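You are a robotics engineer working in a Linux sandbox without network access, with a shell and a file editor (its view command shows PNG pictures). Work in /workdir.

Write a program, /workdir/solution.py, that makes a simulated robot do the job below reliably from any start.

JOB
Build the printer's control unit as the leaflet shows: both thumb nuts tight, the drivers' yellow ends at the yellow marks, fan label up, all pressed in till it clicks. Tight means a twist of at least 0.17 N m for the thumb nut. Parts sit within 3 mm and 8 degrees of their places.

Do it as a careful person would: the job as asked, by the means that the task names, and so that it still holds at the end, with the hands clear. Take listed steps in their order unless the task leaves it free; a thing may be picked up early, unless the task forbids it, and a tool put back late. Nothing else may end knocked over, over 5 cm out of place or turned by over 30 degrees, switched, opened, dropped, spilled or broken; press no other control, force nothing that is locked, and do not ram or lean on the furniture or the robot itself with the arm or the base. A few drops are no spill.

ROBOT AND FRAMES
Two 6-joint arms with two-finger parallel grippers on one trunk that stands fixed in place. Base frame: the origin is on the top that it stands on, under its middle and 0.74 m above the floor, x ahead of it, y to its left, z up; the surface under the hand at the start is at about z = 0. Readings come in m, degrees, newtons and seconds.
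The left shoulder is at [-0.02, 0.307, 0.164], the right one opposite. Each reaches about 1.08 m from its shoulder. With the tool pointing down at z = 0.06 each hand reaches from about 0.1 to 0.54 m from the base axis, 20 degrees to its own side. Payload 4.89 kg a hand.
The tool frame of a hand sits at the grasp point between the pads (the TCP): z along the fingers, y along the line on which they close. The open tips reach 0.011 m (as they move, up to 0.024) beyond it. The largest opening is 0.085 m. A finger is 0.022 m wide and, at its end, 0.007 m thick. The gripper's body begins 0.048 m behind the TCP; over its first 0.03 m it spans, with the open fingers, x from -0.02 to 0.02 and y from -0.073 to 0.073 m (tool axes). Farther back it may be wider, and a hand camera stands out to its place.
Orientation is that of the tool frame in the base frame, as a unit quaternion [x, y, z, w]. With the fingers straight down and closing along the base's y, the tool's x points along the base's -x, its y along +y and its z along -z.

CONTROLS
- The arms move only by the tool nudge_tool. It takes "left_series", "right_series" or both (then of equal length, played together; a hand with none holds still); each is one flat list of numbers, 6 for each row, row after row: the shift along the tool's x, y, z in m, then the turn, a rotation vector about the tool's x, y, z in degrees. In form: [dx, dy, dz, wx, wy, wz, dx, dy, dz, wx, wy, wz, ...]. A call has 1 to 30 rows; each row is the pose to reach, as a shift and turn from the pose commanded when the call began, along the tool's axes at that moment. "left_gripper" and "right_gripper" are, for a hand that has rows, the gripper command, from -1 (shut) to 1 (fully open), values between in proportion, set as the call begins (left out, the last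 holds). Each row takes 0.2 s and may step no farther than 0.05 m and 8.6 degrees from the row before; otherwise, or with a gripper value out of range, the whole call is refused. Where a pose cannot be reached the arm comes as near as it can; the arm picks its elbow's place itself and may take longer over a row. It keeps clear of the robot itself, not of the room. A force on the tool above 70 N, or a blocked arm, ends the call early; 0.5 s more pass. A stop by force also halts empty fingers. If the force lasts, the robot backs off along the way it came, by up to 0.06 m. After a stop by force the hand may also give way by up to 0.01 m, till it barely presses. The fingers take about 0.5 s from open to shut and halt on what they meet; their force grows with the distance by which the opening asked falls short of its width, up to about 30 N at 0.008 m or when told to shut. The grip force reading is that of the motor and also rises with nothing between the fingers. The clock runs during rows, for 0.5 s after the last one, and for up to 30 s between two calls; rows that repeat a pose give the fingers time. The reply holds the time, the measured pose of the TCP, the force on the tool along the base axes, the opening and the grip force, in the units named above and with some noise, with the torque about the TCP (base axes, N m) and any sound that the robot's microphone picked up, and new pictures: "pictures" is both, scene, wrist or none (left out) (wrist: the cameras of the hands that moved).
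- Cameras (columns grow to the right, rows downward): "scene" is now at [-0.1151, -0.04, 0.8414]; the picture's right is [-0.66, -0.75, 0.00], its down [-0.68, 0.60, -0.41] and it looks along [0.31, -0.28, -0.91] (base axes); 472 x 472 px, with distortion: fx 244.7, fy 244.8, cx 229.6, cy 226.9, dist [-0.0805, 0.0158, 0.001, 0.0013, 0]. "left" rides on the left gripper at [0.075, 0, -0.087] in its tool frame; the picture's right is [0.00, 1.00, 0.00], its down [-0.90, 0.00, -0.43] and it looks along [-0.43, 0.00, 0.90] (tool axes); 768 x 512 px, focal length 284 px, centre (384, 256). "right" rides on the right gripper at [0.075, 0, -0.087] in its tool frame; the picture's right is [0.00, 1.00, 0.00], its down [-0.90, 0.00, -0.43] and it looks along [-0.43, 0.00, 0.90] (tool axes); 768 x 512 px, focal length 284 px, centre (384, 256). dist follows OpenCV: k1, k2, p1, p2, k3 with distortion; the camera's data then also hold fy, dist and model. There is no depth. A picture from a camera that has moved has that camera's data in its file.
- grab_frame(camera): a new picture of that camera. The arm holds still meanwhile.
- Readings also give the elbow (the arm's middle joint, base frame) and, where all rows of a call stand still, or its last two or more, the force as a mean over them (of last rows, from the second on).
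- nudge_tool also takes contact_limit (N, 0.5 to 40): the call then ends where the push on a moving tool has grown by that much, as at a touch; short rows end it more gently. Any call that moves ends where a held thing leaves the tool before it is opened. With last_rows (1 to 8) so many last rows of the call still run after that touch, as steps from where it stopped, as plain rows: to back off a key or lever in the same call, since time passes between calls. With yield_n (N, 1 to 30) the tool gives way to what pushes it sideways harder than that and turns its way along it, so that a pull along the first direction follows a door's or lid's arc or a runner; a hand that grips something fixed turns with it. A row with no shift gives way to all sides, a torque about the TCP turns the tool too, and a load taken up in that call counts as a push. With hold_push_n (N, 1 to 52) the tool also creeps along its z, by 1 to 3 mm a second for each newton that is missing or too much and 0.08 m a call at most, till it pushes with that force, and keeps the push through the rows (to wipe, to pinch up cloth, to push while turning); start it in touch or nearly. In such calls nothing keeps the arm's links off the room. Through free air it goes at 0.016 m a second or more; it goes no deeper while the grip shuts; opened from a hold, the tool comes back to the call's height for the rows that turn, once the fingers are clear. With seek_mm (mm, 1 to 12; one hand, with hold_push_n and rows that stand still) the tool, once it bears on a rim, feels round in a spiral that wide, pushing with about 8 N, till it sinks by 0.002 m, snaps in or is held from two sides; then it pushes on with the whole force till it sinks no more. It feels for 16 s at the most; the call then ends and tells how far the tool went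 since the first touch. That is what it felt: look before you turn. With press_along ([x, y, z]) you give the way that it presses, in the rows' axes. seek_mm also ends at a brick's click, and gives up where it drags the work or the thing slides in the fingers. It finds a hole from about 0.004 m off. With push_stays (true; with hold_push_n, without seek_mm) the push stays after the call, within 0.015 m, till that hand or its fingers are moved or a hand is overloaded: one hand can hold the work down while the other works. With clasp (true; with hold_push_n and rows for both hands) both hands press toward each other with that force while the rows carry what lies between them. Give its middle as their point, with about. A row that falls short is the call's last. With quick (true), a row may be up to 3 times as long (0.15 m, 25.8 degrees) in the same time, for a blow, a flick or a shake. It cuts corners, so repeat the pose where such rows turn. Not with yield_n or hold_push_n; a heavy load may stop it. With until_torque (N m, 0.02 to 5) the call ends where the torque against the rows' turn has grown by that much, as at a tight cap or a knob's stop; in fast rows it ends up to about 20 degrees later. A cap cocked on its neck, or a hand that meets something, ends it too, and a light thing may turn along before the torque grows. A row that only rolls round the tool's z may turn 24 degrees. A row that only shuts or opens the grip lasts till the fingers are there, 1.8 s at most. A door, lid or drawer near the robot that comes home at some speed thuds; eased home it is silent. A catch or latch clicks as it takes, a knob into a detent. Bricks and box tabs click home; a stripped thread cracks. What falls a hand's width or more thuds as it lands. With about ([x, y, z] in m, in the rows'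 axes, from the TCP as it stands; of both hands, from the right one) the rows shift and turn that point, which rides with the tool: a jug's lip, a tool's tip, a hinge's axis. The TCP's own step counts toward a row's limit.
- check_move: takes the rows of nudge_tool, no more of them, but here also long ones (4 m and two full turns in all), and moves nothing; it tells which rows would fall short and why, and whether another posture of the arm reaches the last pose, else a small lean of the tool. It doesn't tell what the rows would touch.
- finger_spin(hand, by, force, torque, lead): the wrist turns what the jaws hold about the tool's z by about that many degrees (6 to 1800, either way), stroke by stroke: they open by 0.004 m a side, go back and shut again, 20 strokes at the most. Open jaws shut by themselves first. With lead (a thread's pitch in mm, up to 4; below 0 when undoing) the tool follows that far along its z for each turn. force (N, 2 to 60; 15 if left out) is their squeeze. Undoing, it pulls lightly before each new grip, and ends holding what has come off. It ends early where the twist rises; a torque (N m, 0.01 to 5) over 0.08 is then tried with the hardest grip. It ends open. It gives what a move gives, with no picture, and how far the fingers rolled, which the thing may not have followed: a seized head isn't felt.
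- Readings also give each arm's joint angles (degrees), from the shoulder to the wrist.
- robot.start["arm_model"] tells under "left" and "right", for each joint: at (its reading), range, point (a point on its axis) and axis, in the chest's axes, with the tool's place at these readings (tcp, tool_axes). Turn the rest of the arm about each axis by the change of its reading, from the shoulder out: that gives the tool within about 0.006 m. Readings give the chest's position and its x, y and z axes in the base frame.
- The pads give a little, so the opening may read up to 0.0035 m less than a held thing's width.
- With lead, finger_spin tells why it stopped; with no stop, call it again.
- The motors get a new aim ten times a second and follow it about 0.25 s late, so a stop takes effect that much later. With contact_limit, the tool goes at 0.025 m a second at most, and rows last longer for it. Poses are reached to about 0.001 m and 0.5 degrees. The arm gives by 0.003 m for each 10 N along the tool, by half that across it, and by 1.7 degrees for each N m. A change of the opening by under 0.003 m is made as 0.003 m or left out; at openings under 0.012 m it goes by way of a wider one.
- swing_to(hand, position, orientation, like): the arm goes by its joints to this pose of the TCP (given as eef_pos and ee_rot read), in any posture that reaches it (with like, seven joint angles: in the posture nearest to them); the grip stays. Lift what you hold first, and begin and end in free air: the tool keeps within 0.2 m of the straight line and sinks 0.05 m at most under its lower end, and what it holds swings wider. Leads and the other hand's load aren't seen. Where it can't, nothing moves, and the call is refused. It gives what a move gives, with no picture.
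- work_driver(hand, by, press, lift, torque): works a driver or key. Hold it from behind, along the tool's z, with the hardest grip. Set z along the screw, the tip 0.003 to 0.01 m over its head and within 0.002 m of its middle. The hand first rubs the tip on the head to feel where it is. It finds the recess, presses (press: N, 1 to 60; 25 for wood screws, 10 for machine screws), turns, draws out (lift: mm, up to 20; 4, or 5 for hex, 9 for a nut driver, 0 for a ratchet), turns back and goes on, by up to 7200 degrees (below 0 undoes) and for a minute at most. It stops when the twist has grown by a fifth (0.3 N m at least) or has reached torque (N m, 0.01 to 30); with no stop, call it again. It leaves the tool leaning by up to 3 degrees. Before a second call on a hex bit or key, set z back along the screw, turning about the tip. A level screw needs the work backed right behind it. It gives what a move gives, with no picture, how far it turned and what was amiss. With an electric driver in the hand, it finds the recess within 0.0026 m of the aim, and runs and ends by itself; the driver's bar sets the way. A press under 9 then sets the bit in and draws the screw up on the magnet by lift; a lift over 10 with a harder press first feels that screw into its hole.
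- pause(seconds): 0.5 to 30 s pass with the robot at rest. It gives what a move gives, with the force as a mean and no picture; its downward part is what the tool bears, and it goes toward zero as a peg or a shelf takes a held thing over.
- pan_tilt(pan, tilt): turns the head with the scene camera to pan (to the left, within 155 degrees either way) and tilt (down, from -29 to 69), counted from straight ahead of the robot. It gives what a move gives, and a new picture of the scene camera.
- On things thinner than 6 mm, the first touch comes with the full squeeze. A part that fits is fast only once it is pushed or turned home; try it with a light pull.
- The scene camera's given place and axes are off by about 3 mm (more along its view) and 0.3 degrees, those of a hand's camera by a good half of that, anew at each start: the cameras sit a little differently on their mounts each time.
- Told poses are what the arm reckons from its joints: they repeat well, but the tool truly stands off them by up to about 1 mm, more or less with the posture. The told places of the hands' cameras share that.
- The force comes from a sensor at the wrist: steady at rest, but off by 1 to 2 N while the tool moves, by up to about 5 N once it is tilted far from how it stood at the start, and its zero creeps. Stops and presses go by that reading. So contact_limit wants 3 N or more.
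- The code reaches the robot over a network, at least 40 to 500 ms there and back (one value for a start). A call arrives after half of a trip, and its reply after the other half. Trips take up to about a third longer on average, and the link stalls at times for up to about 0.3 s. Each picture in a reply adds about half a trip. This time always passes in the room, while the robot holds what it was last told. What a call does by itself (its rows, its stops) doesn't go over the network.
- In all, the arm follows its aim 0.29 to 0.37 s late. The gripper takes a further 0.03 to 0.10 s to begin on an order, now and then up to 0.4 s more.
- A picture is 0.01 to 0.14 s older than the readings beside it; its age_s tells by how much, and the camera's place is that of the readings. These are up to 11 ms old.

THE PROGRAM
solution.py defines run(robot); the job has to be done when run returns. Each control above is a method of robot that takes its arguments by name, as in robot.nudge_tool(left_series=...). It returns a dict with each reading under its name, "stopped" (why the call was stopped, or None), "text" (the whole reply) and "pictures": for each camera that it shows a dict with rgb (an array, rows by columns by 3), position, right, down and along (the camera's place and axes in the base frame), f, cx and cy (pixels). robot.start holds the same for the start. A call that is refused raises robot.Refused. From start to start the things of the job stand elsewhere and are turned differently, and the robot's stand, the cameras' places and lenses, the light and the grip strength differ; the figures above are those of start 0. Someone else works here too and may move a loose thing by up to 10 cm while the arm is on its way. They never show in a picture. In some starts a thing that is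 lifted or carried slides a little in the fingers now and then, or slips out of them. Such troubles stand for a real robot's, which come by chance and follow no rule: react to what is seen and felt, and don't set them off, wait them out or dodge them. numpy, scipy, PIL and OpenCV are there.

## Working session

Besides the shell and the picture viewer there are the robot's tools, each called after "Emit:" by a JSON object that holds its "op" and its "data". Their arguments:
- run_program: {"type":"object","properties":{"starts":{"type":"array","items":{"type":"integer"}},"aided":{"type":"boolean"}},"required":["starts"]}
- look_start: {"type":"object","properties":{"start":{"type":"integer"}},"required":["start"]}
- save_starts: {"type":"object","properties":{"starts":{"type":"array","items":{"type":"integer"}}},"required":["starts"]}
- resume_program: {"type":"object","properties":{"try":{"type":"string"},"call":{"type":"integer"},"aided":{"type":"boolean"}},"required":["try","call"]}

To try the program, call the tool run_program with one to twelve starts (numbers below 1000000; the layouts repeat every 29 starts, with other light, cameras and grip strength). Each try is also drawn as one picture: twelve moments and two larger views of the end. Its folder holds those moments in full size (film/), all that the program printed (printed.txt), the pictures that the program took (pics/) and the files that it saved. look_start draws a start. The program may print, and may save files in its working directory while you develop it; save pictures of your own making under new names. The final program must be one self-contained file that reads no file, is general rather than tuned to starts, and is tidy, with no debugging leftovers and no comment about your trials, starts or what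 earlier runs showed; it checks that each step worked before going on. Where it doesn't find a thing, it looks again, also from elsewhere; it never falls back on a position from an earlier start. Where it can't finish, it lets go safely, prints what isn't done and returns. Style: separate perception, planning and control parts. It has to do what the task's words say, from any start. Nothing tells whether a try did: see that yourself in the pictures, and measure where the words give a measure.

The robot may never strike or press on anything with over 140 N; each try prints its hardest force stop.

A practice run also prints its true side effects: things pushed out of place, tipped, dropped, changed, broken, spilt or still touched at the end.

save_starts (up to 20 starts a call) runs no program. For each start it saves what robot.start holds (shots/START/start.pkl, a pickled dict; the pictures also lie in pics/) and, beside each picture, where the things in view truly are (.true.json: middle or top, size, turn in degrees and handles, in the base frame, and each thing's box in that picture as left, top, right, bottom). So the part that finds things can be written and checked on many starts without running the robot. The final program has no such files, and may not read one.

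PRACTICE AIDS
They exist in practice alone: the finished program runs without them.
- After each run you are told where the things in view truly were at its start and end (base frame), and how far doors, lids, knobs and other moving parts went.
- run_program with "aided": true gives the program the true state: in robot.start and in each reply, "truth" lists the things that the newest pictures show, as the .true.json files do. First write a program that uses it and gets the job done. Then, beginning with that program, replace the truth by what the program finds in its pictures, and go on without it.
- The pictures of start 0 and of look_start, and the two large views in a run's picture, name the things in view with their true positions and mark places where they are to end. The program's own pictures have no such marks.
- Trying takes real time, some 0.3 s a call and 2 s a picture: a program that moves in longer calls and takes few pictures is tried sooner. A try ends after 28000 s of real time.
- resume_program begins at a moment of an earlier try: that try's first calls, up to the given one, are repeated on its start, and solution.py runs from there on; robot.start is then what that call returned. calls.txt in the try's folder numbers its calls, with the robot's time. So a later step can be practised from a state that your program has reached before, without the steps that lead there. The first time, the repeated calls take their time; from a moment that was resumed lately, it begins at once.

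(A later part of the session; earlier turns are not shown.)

View /workdir/v/a.png

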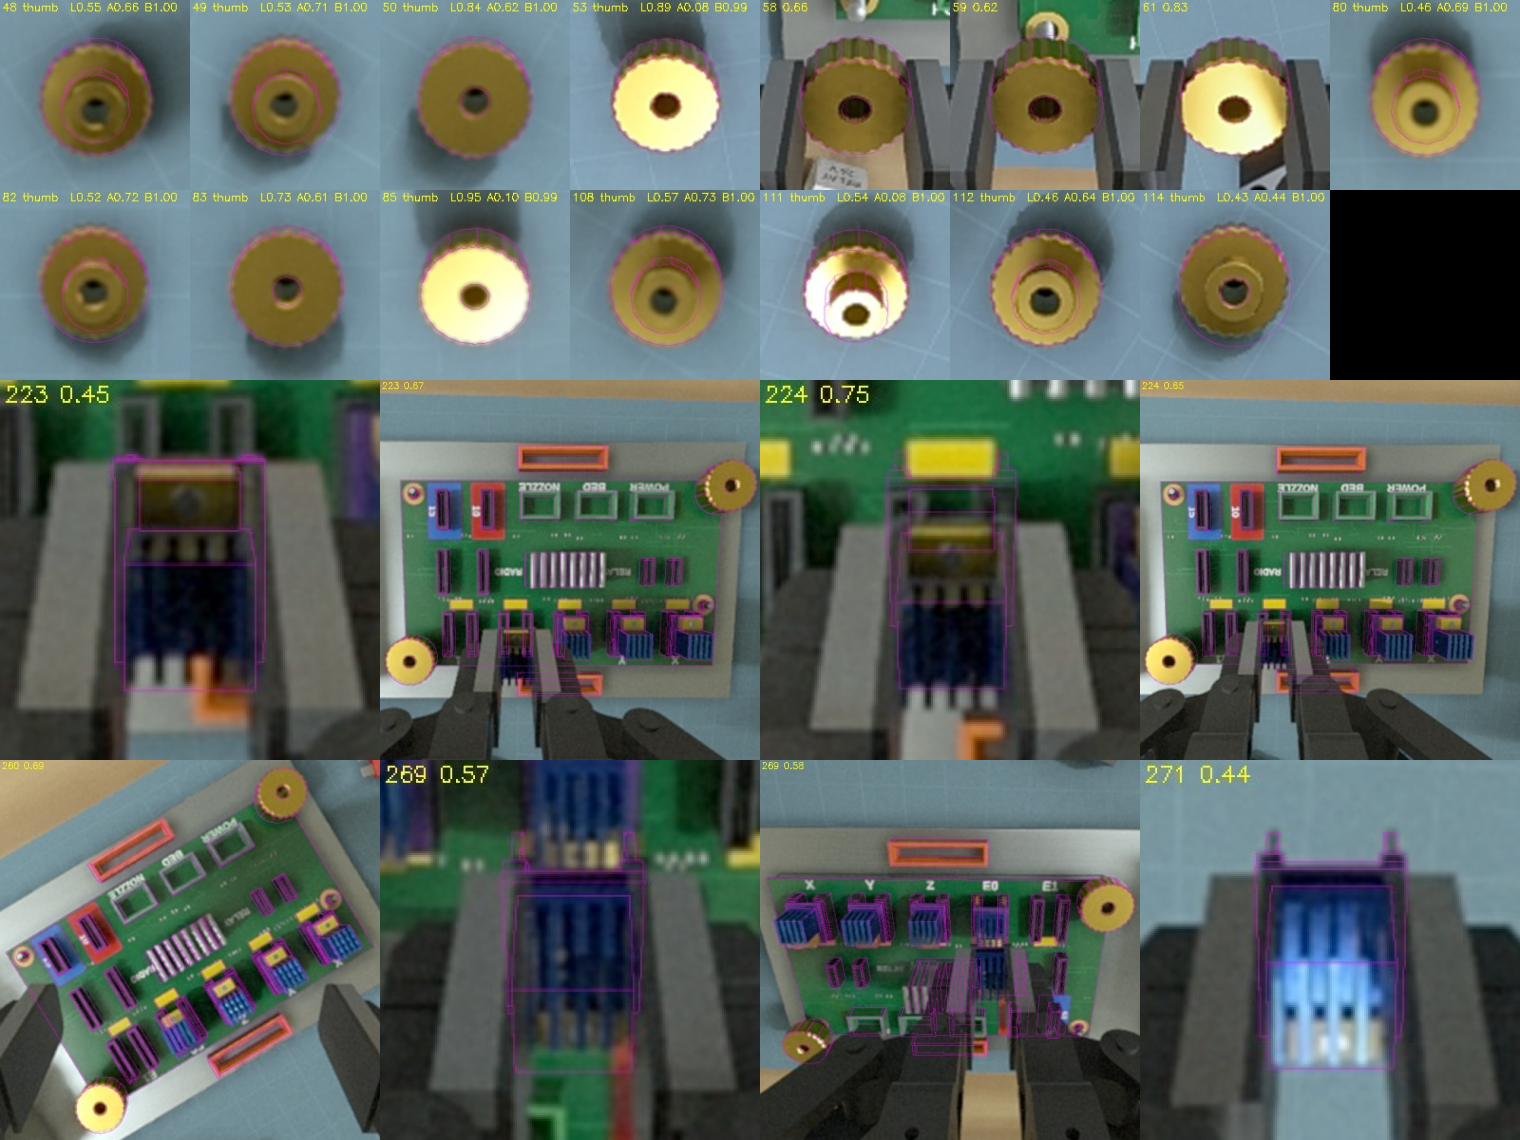

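```bash
cd /workdir && wc -l src/* && cat src/10_geometry* src/20_models*
```

```text
   140 src/10_geometry.py
   397 src/20_models.py
   243 src/30_fit.py
    25 src/32_camera.py
   174 src/34_colour.py
   139 src/38_survey.py
   132 src/40_scene.py
   414 src/50_planning.py
   164 src/60_control.py
   236 src/70_skills.py
   111 src/80_job.py
  2175 total
import functools
import itertools
import re
from collections import Counter, namedtuple

import cv2
import numpy as np
from scipy import ndimage
from scipy.spatial.transform import Rotation

MM = 1e-3
DEG = np.pi / 180
UP = np.array([0.0, 0.0, 1.0])


# =============================================================================
# Geometry: poses are 4 x 4 matrices, lengths are metres, angles radians
# =============================================================================

def unit(v):
    return np.asarray(v, float) / np.linalg.norm(v)


def pose(position=(0, 0, 0), rotation=None):
    out = np.eye(4)
    out[:3, 3] = position
    if rotation is not None:
        out[:3, :3] = rotation
    return out


def turn(axis, angle):
    """Rotation about the x (0), y (1) or z (2) axis."""
    out, i, j = np.eye(3), (axis + 1) % 3, (axis + 2) % 3
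    out[i, i] = out[j, j] = np.cos(angle)
    out[j, i] = np.sin(angle)
    out[i, j] = -out[j, i]
    return out


def flat_pose(x, y, z, yaw):
    return pose((x, y, z), turn(2, yaw))


def yaw_of(frame):
    return np.arctan2(frame[1, 0], frame[0, 0])


def wrap(angle):
    return (angle + np.pi) % (2 * np.pi) - np.pi


def inverse(frame):
    return pose(-frame[:3, :3].T @ frame[:3, 3], frame[:3, :3].T)


def apply(frame, points):
    return np.asarray(points) @ frame[:3, :3].T + frame[:3, 3]


def shifted(frame, offset):
    return pose(frame[:3, 3] + offset, frame[:3, :3])


def axes_from(z, y):
    z = unit(z)
    y = unit(y - z * np.dot(y, z))
    return np.column_stack([np.cross(y, z), y, z])


def angle_between(a, b):
    return np.arccos(np.clip((np.trace(a[:3, :3].T @ b[:3, :3]) - 1) / 2, -1, 1))


def distance(a, b):
    return np.linalg.norm(a[:3, 3] - b[:3, 3])


def twisted(frame, twist, centre):
    """The frame shifted by twist[:3] and turned by twist[3:] about a point."""
    rotation = Rotation.from_rotvec(twist[3:]).as_matrix()
    return pose(centre - rotation @ centre + twist[:3], rotation) @ frame


Piece = namedtuple('Piece', 'material outline z0 z1')


def block(material, x, y, width, depth, z0, z1):
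    """An upright box; all measures in mm."""
    corners = np.array([(-1, -1), (1, -1), (1, 1), (-1, 1)]) * (width / 2, depth / 2)
    return [Piece(material, (corners + (x, y)) * MM, z0 * MM, z1 * MM)]


def rod(material, x, y, radius, z0, z1, sides=12):
    """An upright round or hexagonal rod; all measures in mm."""
    angles = np.arange(sides) * 2 * np.pi / sides
    corners = radius * np.column_stack([np.cos(angles), np.sin(angles)])
    return [Piece(material, (corners + (x, y)) * MM, z0 * MM, z1 * MM)]


def socket(material, x, y, width, depth, z0, z1, wall):
    """Four walls round an opening; all measures in mm."""
    pieces = block(material + ' floor', x, y, width - 2 * wall, depth - 2 * wall, z0, z0 + 0.3)
    for side in (-1, 1):
        pieces += block(material, x + side * (width - wall) / 2, y, wall, depth, z0, z1)
        pieces += block(material, x, y + side * (depth - wall) / 2, width - 2 * wall, wall, z0, z1)
    return pieces


class Shape:
    """Upright prisms. Faces of one material that look the same way share a shade."""

    def __init__(self, pieces):
        self.pieces = pieces
        vertices, normals, outlines, shade_of, shades = [], [], [], [], {}
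        for piece in pieces:
            n, first = len(piece.outline), len(vertices)
            vertices += [(x, y, z) for z in (piece.z0, piece.z1) for x, y in piece.outline]
            faces = [(range(n, 2 * n), UP)]
            if piece.z1 - piece.z0 > 0.35 * MM:
                faces.append((range(n), -UP))
                for i in range(n):
                    j = (i + 1) % n
                    dx, dy = piece.outline[j] - piece.outline[i]
                    faces.append(((i, j, n + j, n + i), unit((dy, -dx, 0))))
            for corners, normal in faces:
                key = piece.material, tuple(np.round(normal * 2.2).astype(int))
                shade_of.append(shades.setdefault(key, len(shades) + 1))
                outlines.append(first + np.array(corners))
                normals.append(normal)
        self.vertices, self.normals, self.shade_of = np.array(vertices), np.array(normals), np.array(shade_of)
        most = max(map(len, outlines))
        self.faces = np.array([outline.take(range(most), mode='clip') for outline in outlines])
        self.anchors = self.vertices[self.faces[:, 0]]
        self.materials = np.array(['open'] + [material.split()[0] for material, _ in shades])
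        self.low, self.high = self.vertices.min(0), self.vertices.max(0)
        self.centre = (self.low + self.high) / 2
        self.radius = np.linalg.norm(self.high - self.low) / 2
        volumes = [cv2.contourArea(np.float32(p.outline / MM)) * (p.z1 - p.z0) for p in pieces]
        self.mass_centre = np.average([(*p.outline.mean(0), (p.z0 + p.z1) / 2) for p in pieces], 0, volumes)


# =============================================================================
# The kit: shapes (mm, origin under the middle), handles and places
# =============================================================================

def placed(pieces, frame):
    """The pieces shifted and turned about z by a frame."""
    return [Piece(piece.material, piece.outline @ frame[:2, :2].T + frame[:2, 3],
                  piece.z0 + frame[2, 3], piece.z1 + frame[2, 3]) for piece in pieces]


def pin_headers(spacing, count, top):
    pieces = []
    for x in (-spacing / 2, spacing / 2):
        pieces += block('black', x, 0, 2.5, 2.54 * count, 5.9, top)
        for i in range(count):
            pieces += block('brass', x, (i - (count - 1) / 2) * 2.54, 1, 1, 0, 5.9)
    return pieces


def driver_pieces():
    pieces = (pin_headers(12.7, 8, 8) + block('purple', 0, 0, 15.2, 20.3, 8, 9.6)
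              + block('yellow', 0, -7.2, 9.7, 5.3, 9.6, 14.6) + rod('steel', 0, -7.2, 1.3, 14.6, 14.9, 8)
              + block('navy base', 0, 2.5, 12, 12, 9.6, 12))
    for fin in range(5):
        pieces += block('navy', (fin - 2) * 2.72, 2.5, 1, 12, 12, 23.5)
    return pieces


def relay_pieces():
    return pin_headers(14, 4, 8.1) + block('white', 0, 0, 19.6, 15.7, 8.1, 24)


def radio_pieces():
    return (pin_headers(21, 8, 8.3) + block('black pcb', 0, 0, 24, 22, 8.3, 10)
            + block('steel', 0, 0, 16.6, 16.4, 10, 19.4) + rod('brass nut', 0, 0, 3, 19.4, 23, 6)
            + rod('black antenna', 0, 0, 4.4, 23, 37.5))


def terminal_pieces():
    pieces = block('green', 0, 0, 18.6, 12.6, 7, 20.8) + block('green plug', 0, 0, 15.2, 8.5, 0, 7)
    for x in (-4.5, 4.5):
        pieces += rod('black', x, 0, 2, 20.8, 20.9, 8)
        pieces += block('copper', x, -4.6, 4.2, 1.6, 20.8, 21.6) + block('copper', x, 4.6, 4.2, 1.6, 20.8, 21.6)
    return pieces


def fuse_pieces(colour):
    return (block(colour, 0, 0, 5, 18.8, 6.8, 19)
            + block('steel', 0, -4.7, 0.8, 5.3, 0, 6.8) + block('steel', 0, 4.7, 0.8, 5.3, 0, 6.8))


def nut_pieces():
    return (rod('brass', 0, 0, 11.8, 8, 18, 24) + rod('brass collar', 0, 0, 7, 0, 8)
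            + rod('black', 0, 0, 3, 18, 18.1))


def fan_pieces():
    pieces = (block('black', 0, 0, 50, 50, 0, 15) + rod('black well', 0, 0, 23.1, 15, 15.05, 24)
              + block('black', 0, 0, 46, 2.6, 15, 15.1) + block('black', 0, 0, 2.6, 46, 15, 15.1)
              + rod('white', 0, 0, 10.4, 15, 15.2, 24))
    for x, y in itertools.product((-20, 20), repeat=2):
        pieces += rod('black hole', x, y, 3, 15, 15.05)
    return pieces


def bridge_pieces():
    pieces = block('orange', 0, 0, 52, 128, 50, 54) + rod('open', 0, 0, 14, 54, 54.05, 16)
    for side in (-1, 1):
        pieces += block('orange', 0, side * 62, 52, 4, 8.3, 50) + block('orange', 0, side * 62, 39, 4, 0, 8.3)
        pieces += block('orange', side * 24.5, 0, 3, 120, 42, 50)
    for x, y in itertools.product((-20, 20), repeat=2):
        pieces += rod('orange peg', x, y, 2.6, 54, 64, 8)
    return pieces


HOLDER_XS = (-20.1, 20.1)


def stand_pieces():
    pieces = block('steel', 0, 0, 72, 40, 0, 4.3)
    for x in HOLDER_XS:
        pieces += socket('steel holder', x, 0, 8.4, 22.5, 4.3, 12, 2.3) + block('black', x, 0, 2.4, 17, 4.3, 9)
    return pieces


DRIVER_XS, TERMINAL_XS = (-64, -34.5, -5, 24.5, 54), (-46, -17, 12)
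STUDS, POSTS = ((-78, -43), (78, 43)), ((-78, 16), (78, -43))
BOARD_TOP, SOCKET_TOP = 2, 10.2
BOARD_ON_CHASSIS = pose(np.array([-50, 0, 13.3]) * MM)


def board_pieces():
    def slots(x, y, spacing, length):
        return sum((socket('black', x + side * spacing / 2, y, 5, length, BOARD_TOP, SOCKET_TOP, 0.9)
                    for side in (-1, 1)), [])

    pieces = block('pcb', 0, 0, 170, 100, 0, BOARD_TOP) + slots(-52, -2, 14, 14.2) + slots(52, -2, 21, 23.2)
    for x, y in STUDS + POSTS:
        pieces += rod('brass', x, y, 5.7, BOARD_TOP, 2.05, 16) + rod('open', x, y, 2.7, BOARD_TOP, 2.1)
    for x in DRIVER_XS:
        pieces += slots(x, 31, 12.7, 23.3) + block('yellow', x, 15.6, 12.3, 5.2, BOARD_TOP, 2.05)
    for x in TERMINAL_XS:
        pieces += socket('green', x, -36, 20, 14, BOARD_TOP, SOCKET_TOP, 1.2)
    for colour, x in (('red', 39), ('blue', 62)):
        pieces += block(colour, x, -34, 17, 29, BOARD_TOP, 2.05)
        pieces += socket('black', x, -34, 6, 19.7, BOARD_TOP, SOCKET_TOP, 0.9)
    pieces += block('steel', 2.5, -3.1, 34, 16, BOARD_TOP, 5)
    for fin in range(8):
        pieces += block('steel', 2.5 + (fin - 3.5) * 4.6, -3.1, 1.8, 16, 5, 27.7)
    return pieces


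def fixture_pieces():
    """The studs, posts, bridge sockets and printed outline, in the frame of the seated board."""
    pieces = []
    for x, y in STUDS + POSTS:
        pieces += rod('brass', x, y, 4.8, -9, 0) + rod('steel', x, y, 2.3, 0, 13 if (x, y) in STUDS else 6, 8)
    for side in (-1, 1):
        pieces += socket('orange', 0, side * 62.5, 47, 10.2, -9, 1, 1.5)
        pieces += block('steel line', 0, side * 49.7, 166, 0.8, -9, -8.95)
        pieces += block('steel line', side * 84.8, 0, 0.8, 96, -9, -8.95)
    return pieces


def chassis_pieces():
    return (block('steel', 0, 0, 304, 144.6, 0, 4) + placed(fixture_pieces(), BOARD_ON_CHASSIS)
            + block('steel supply', 107.2, 7.7, 70.5, 112.2, 4, 40) + block('white', 107.7, -20.5, 60.6, 43.2, 40, 40.05)
            + block('black', 107.5, -53, 58, 10, 4, 17))


def grounded(shape, rotation):
    """The pose in which a turned shape touches the table, with its centre of mass over the origin."""
    x, y, _ = rotation @ shape.mass_centre
    return pose((-x, -y, -np.min(shape.vertices @ rotation[2])), rotation)


def resting_poses(shape, lying):
    """The ways in which a shape can lie: upright, in the given turns (axis, degrees) and however
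    else its outline allows."""
    turns = [(0, 0)] + [(axis, angle * DEG) for axis, angle in lying]
    for axis in (0, 1):
        plane = [1 - axis, 2]
        hull = cv2.convexHull(np.float32(shape.vertices[:, plane] / MM))[:, 0] * MM
        for a, b in zip(hull, np.roll(hull, -1, 0)):
            along, up = unit(b - a), np.zeros(3)
            foot = np.dot(shape.mass_centre[plane] - a, along)
            up[plane] = unit(shape.mass_centre[plane] - a - foot * along)
            if 2 * MM < foot < np.linalg.norm(b - a) - 2 * MM:
                turns.append((axis, np.arctan2(up[1] - up[0], up[2])))
    return [grounded(shape, turn(axis, angle)) for axis, angle in turns]


def stands_firmly(shape, rest):
    """Whether a shape that rests like this would come back from a lean of 12 degrees."""
    points, height = apply(rest, shape.vertices), apply(rest, shape.mass_centre)[2]
    feet = cv2.convexHull(np.float32(points[points[:, 2] < 2 * MM, :2] / MM))
    return cv2.pointPolygonTest(feet, (0, 0), True) * MM > height * np.tan(12 * DEG)


Handle = namedtuple('Handle', 'axis low high')


def handles(axes, x, y, width, depth, z0, z1):
    """A box (mm) that the fingers may pinch along each of the named axes."""
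    low, high = np.array([x - width / 2, y - depth / 2, z0]), np.array([x + width / 2, y + depth / 2, z1])
    return [Handle('xy'.index(axis), low * MM, high * MM) for axis in axes]


Fit = namedtuple('Fit', 'travel catch floor top spread')


def fit(travel, catch, floor, top, spread=0):
    """How a part goes into its place, in mm: how far it sinks in all, under what height it is surely
    in, how high above its foot the fingers stay, and how high and far apart they can press on it."""
    return Fit(*np.multiply((travel, catch, floor, top, spread), MM))


class Kind:
    """A kind of part; it looks the same in `symmetry` turns about its z."""

    def __init__(self, name, colour, pieces, grips=(), symmetry=1, fit=None, lying=(), marks=None):
        self.name, self.colour, self.shape, self.handles, self.fit = name, colour, Shape(pieces), grips, fit
        self.marks = Shape(marks) if marks else self.shape
        size = self.shape.high - self.shape.low
        self.is_large, self.is_squat = self.shape.radius > 40 * MM, size[2] < 0.8 * min(size[:2])
        self.twins = [flat_pose(0, 0, 0, 2 * np.pi * i / symmetry) for i in range(symmetry)]
        self.rests = []
        for rest in resting_poses(self.shape, lying):
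            if all((rest @ twin)[2, :3] @ other[2, :3] < 0.95 for twin in self.twins for other in self.rests):
                self.rests.append(rest)
        if self.is_large and self.is_squat:
            del self.rests[1:]
        self.firm_rests = [rest for rest in self.rests if stands_firmly(self.shape, rest)]

    def rest_of(self, frame):
        """The resting pose that is most like a pose on the table."""
        return max((rest @ twin for rest in self.rests for twin in self.twins),
                   key=lambda rest: round(rest[2, :3] @ frame[2, :3], 3))

    def nearest_twin(self, frame, other):
        return min((frame @ twin for twin in self.twins), key=lambda twin: angle_between(twin, other))

    def settled(self, frame):
        """The pose that a part comes to rest in when it is let go on the table like this."""
        toppling = Rotation.align_vectors([UP], [frame[:3, :3] @ self.rest_of(frame)[2, :3]])[0].as_matrix()
        return shifted(grounded(self.shape, toppling @ frame[:3, :3]), apply(frame, self.shape.mass_centre) * (1, 1, 0))


BOARD = Kind('board', 'pcb', board_pieces(), handles('yx', 2.5, -3.1, 34, 16, 12, 27.7), 1, fit(13, 3, 13, 27.7))
NUT = Kind('thumb nut', 'brass', nut_pieces(), handles('x', 0, 0, 23.6, 23.6, 8, 18), 12, fit(11, 7, 10.3, 18))
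DRIVER = Kind('driver', 'navy', driver_pieces(),
              handles('x', 0, 2.5, 12, 12, 9.6, 23.6) + handles('y', 0, 0, 15.2, 20.7, 5.9, 9.6),
              1, fit(5.9, 3.7, 10, 23.6))
RADIO = Kind('radio', 'black', radio_pieces(),
             handles('xy', 0, 0, 16.6, 16.4, 10, 19.4) + handles('x', 0, 0, 24, 21, 5.9, 10),
             2, fit(5.9, 3.7, 10.3, 19.4, 12), [(0, 100)])
RELAY = Kind('relay', 'white', relay_pieces(), handles('xy', 0, 0, 19.6, 15.7, 8.1, 24), 2, fit(5.9, 3.7, 9, 24))
TERMINAL = Kind('terminal block', 'green', terminal_pieces(), handles('xy', 0, 0, 18.6, 12.6, 7, 20.8),
                2, fit(7, 4.4, 9.5, 21.2))
FUSES = RED_FUSE, BLUE_FUSE = [
    Kind(colour + ' fuse', colour, fuse_pieces(colour), handles('xy', 0, 0, 5, 18.8, 6.8, 19),
         2, fit(6.8, 4.2, 8, 19)) for colour in ('red', 'blue')]
BRIDGE = Kind('fan bridge', 'orange', bridge_pieces(),
              handles('x', 0, 0, 52, 24, 42, 54) + handles('y', 0, -62, 52, 4, 8.3, 42)
              + handles('y', 0, 62, 52, 4, 8.3, 42), 2, fit(8.3, 4.8, 12, 54, 34))
FAN = Kind('fan', 'black', fan_pieces(), handles('xy', 0, 0, 50, 50, 0, 15), 4, fit(10, 6, 3, 15, 42))
STAND = Kind('fuse stand', 'steel', stand_pieces(), symmetry=2)
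HOLDERS = [pose(np.array([x, 0, 5.2]) * MM) for x in HOLDER_XS]


class Step:
    """A part and its seat on the chassis, given in the frame of the seated board (mm)."""

    def __init__(self, kind, x, y, z):
        self.kind, self.seat = kind, BOARD_ON_CHASSIS @ pose(np.array([x, y, z]) * MM)


LEAFLET = ([Step(BOARD, 0, 0, 0)] + [Step(NUT, x, y, BOARD_TOP) for x, y in STUDS]
           + [Step(DRIVER, x, 31, SOCKET_TOP - 5.9) for x in DRIVER_XS]
           + [Step(RADIO, 52, -2, SOCKET_TOP - 5.9), Step(RELAY, -52, -2, SOCKET_TOP - 5.9)]
           + [Step(TERMINAL, x, -36, SOCKET_TOP - 7) for x in TERMINAL_XS]
           + [Step(RED_FUSE, 39, -34, SOCKET_TOP - 6.8), Step(BLUE_FUSE, 62, -34, SOCKET_TOP - 6.8)]
           + [Step(BRIDGE, 0, 0, -7.3), Step(FAN, 0, 0, 46.7)])
KIT = [step.kind for step in LEAFLET]


def unit_kind(steps):
    """The chassis with the parts of these steps on it."""
    parts = [piece for step in steps for piece in placed(step.kind.shape.pieces, step.seat)
             if step.kind is BOARD or piece.z1 > BOARD_ON_CHASSIS[2, 3] + (SOCKET_TOP + 0.1) * MM]
    marks = [piece for piece in fixture_pieces() if not (parts and piece.material == 'steel line')]
    return Kind('chassis', 'steel', chassis_pieces() + parts, marks=placed(marks, BOARD_ON_CHASSIS) + parts)


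# =============================================================================
# The robot: gripper geometry and arm kinematics
# =============================================================================

PAD_WIDTH, PAD_LENGTH, PAD_THICKNESS, PAD_CORNER, FULL_GAP = 22 * MM, 37.5 * MM, 6.5 * MM, 3.5 * MM, 85 * MM
SIDEWAYS = pose(rotation=np.array([[0, 0, 1], [1, 0, 0], [0, 1, 0]]))
FACE_ON = pose(rotation=np.array([[0, 1, 0], [0, 0, 1], [1, 0, 0]]))


def fingertip_reach(gap):
    """How far the fingertips stand beyond the TCP at this opening."""
    return np.sqrt(0.0575 ** 2 - (0.037 - (FULL_GAP - gap) / 2) ** 2) - 0.033


def pad_outline(tip):
    """The face of a pad as (z, x) corners in the tool frame."""
    half, c = PAD_WIDTH / 2, PAD_CORNER
    side = [(tip - PAD_LENGTH, half), (tip - c, half), (tip - 0.3 * c, half - 0.3 * c), (tip, half - c)]
    return np.array([(z, -x) for z, x in side] + side[::-1])


def pads_shape(gap):
    """Both pads, to be drawn at tool @ FACE_ON."""
    outline, pieces = pad_outline(fingertip_reach(gap)), []
    for side in (-1, 1):
        for material, depths in (('pad', (0, 1.3 * MM)), ('finger', (1.3 * MM, PAD_THICKNESS))):
            pieces.append(Piece(f'{material} {side}', outline, *sorted(side * (gap / 2 + np.array(depths)))))
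    return Shape(pieces)


def linkage_shape(gap):
    """The links that carry the pads and, after them, the palm; to be drawn at tool @ SIDEWAYS."""
    inner, tip = gap / 2 / MM, fingertip_reach(gap) / MM
    knuckle = 68 if inner < 30 else 72
    outlines = [(8, [(inner + 6, tip - 5), (inner + 11, tip - 9), (inner + 14, tip - 22), (inner + 14, tip - 40),
                     (inner + 6, tip - 40)]),
                (14, [(inner, tip - 37), (inner + 11, tip - 36), (inner + 27, tip - 43), (inner + 27, tip - 56),
                      (inner, tip - 50)]),
                (14, [(inner + 20, tip - 44), (inner + 33, tip - 47), (knuckle, -68), (knuckle - 2, -96), (42, -96)]),
                (20, [(inner + 5, tip - 41), (inner + 17, tip - 44), (20, -86), (5, -82), (inner + 2, tip - 50)]),
                (20, [(0, -48), (25, -50), (42, -80), (0, -96)])]
    return Shape([Piece('link', cv2.convexHull(np.float32(outline) * np.float32((side, 1)))[:, 0] * MM,
                        -half * MM, half * MM) for half, outline in outlines for side in (-1, 1)])


def edge_points(shape, spacing):
    """Points along all edges of a shape."""
    points = []
    for piece in shape.pieces:
        rim = np.vstack([np.linspace(a, b, int(np.linalg.norm(b - a) / spacing) + 1, endpoint=False)
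                         for a, b in zip(piece.outline, np.roll(piece.outline, -1, 0))])
        for z in np.linspace(piece.z0, piece.z1, int((piece.z1 - piece.z0) / spacing) + 2):
            corners = rim if z in (piece.z0, piece.z1) else piece.outline
            points.append(np.column_stack([corners, np.full(len(corners), z)]))
    return np.vstack(points)


def housing_points():
    """The gripper's housing, the camera on its stalk and the box opposite, in the tool frame."""
    pieces = block('box', -44, 0, 28, 28, -121, -87) + block('stalk', 55, 0, 36, 10, -125, -108)
    for z in range(-105, -280, -25):
        pieces += rod('housing', 0, 0, 38, z - 12, z, 20)
    camera = apply(pose((0.08, 0, -0.101), turn(1, -25 * DEG)),
                   edge_points(Shape(block('camera', 0, 0, 24, 24, -12, 12)), 9 * MM))
    return np.vstack([edge_points(Shape(pieces), 13 * MM), camera])


@functools.cache
def gripper_points(gap_mm):
    """Points on the fingers, and points on the rest of the gripper, in the tool frame."""
    links = linkage_shape(gap_mm * MM).pieces
    fingers = [apply(FACE_ON, edge_points(pads_shape(gap_mm * MM), 2.5 * MM)),
               apply(SIDEWAYS, edge_points(Shape(links[:2]), 5 * MM))]
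    return np.vstack(fingers), np.vstack([apply(SIDEWAYS, edge_points(Shape(links[2:]), 8 * MM)), housing_points()])


class Chain:
    """The kinematics of one arm, with its elbow up and its wrist not flipped."""
    UPPER, FORE, DROP, OFFSET, TOOL = 0.425, 0.392, 0.1, 0.134, 0.242

    def __init__(self, name, start):
        model = start['arm_model'][name]
        self.side = 1 if name == 'right' else -1
        self.shoulder = np.add(start['chest position'], model['point'][0])
        self.limits = np.delete(model['range'], 2, 0) * DEG
        self.flange = np.array([[-1, 0, 0], [0, 0, self.side], [0, self.side, 0]])

    def _joints_in_plane(self, q):
        """The elbow, the forearm's end and the wrist centre as (outward, sideways, up)."""
        pitch = q[1] + q[2] - q[3]
        elbow = self.UPPER * np.array([np.sin(q[1]), 0, np.cos(q[1])])
        end = elbow + self.FORE * np.array([np.sin(q[1] + q[2]), 0, np.cos(q[1] + q[2])])
        return elbow, end, end + (self.DROP * np.cos(pitch), self.side * self.OFFSET, -self.DROP * np.sin(pitch))

    def tool(self, q):
        plane = turn(2, self.side * q[0])
        rotation = plane @ turn(1, q[1] + q[2] - q[3]) @ turn(0, -self.side * q[4]) @ turn(1, q[5]) @ self.flange
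        wrist = self.shoulder + plane @ self._joints_in_plane(q)[2]
        return pose(wrist + self.TOOL * rotation[:, 2], rotation)

    def solve(self, frame, margin=0.0):
        """The joint angles for a pose of the tool, or None."""
        wrist = frame[:3, 3] - self.TOOL * frame[:3, 2] - self.shoulder
        outward_squared = wrist[0] ** 2 + wrist[1] ** 2 - self.OFFSET ** 2
        if outward_squared < 0.07 ** 2:
            return None
        outward = np.sqrt(outward_squared)
        heading = wrap(np.arctan2(wrist[1], wrist[0]) - np.arctan2(self.side * self.OFFSET, outward))
        local = turn(2, -heading) @ frame[:3, :3]
        bend, pitch = np.arccos(np.clip(self.side * local[1, 2], -1, 1)), np.arctan2(-local[0, 2], -local[2, 2])
        x, z = outward - self.DROP * np.cos(pitch), wrist[2] + self.DROP * np.sin(pitch)
        cosine = (x * x + z * z - self.UPPER ** 2 - self.FORE ** 2) / (2 * self.UPPER * self.FORE)
        if not -0.93 < cosine < 0.95 or not 15 * DEG < bend < 165 * DEG:
            return None
        elbow = np.arccos(cosine)
        lift = np.arctan2(x, z) - np.arctan2(self.FORE * np.sin(elbow), self.UPPER + self.FORE * cosine)
        roll = (turn(1, pitch) @ turn(0, -self.side * bend)).T @ local @ self.flange.T
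        q = np.array([self.side * heading, lift, elbow, (lift + elbow - pitch + np.pi / 2) % (2 * np.pi) - np.pi / 2,
                      bend, np.arctan2(roll[0, 2], roll[0, 0])])
        return q if np.all(q > self.limits[:, 0] + margin) and np.all(q < self.limits[:, 1] - margin) else None

    def spheres(self, q):
        """Rows of (x, y, z, radius) round the base and upper arm, the forearm, the wrist and the hand."""
        def row(a, b, count, radius):
            share = np.arange(count)[:, None] / (count - 1)
            return np.column_stack([a + share * np.subtract(b, a), np.full(count, radius)])

        def moved(frame, *rows):
            rows = np.vstack(rows)
            return np.column_stack([apply(frame, rows[:, :3]), rows[:, 3]])

        elbow, end, wrist = self._joints_in_plane(q)
        plane, aside = pose(self.shoulder, turn(2, self.side * q[0])), np.array([0, self.side * self.OFFSET, 0])
        return (moved(plane, row((0, 0, -0.16), (0, 0, 0), 5, 0.064), row(0.4 * aside, 1.15 * aside, 3, 0.068),
                      row(aside, elbow + aside, 10, 0.068)),
                moved(plane, row(elbow, end, 10, 0.06)),
                moved(plane, row(end, end + aside, 4, 0.058), row(end + aside, wrist, 3, 0.05)),
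                moved(self.tool(q), row((0, 0, -0.27), (0, 0, -0.11), 5, 0.045),
                      [(0.08, 0, -0.1, 0.048), (-0.045, 0, -0.1, 0.036)],
                      row((0, -0.062, -0.085), (0, -0.046, 0), 3, 0.034),
                      row((0, 0.062, -0.085), (0, 0.046, 0), 3, 0.034)))
```

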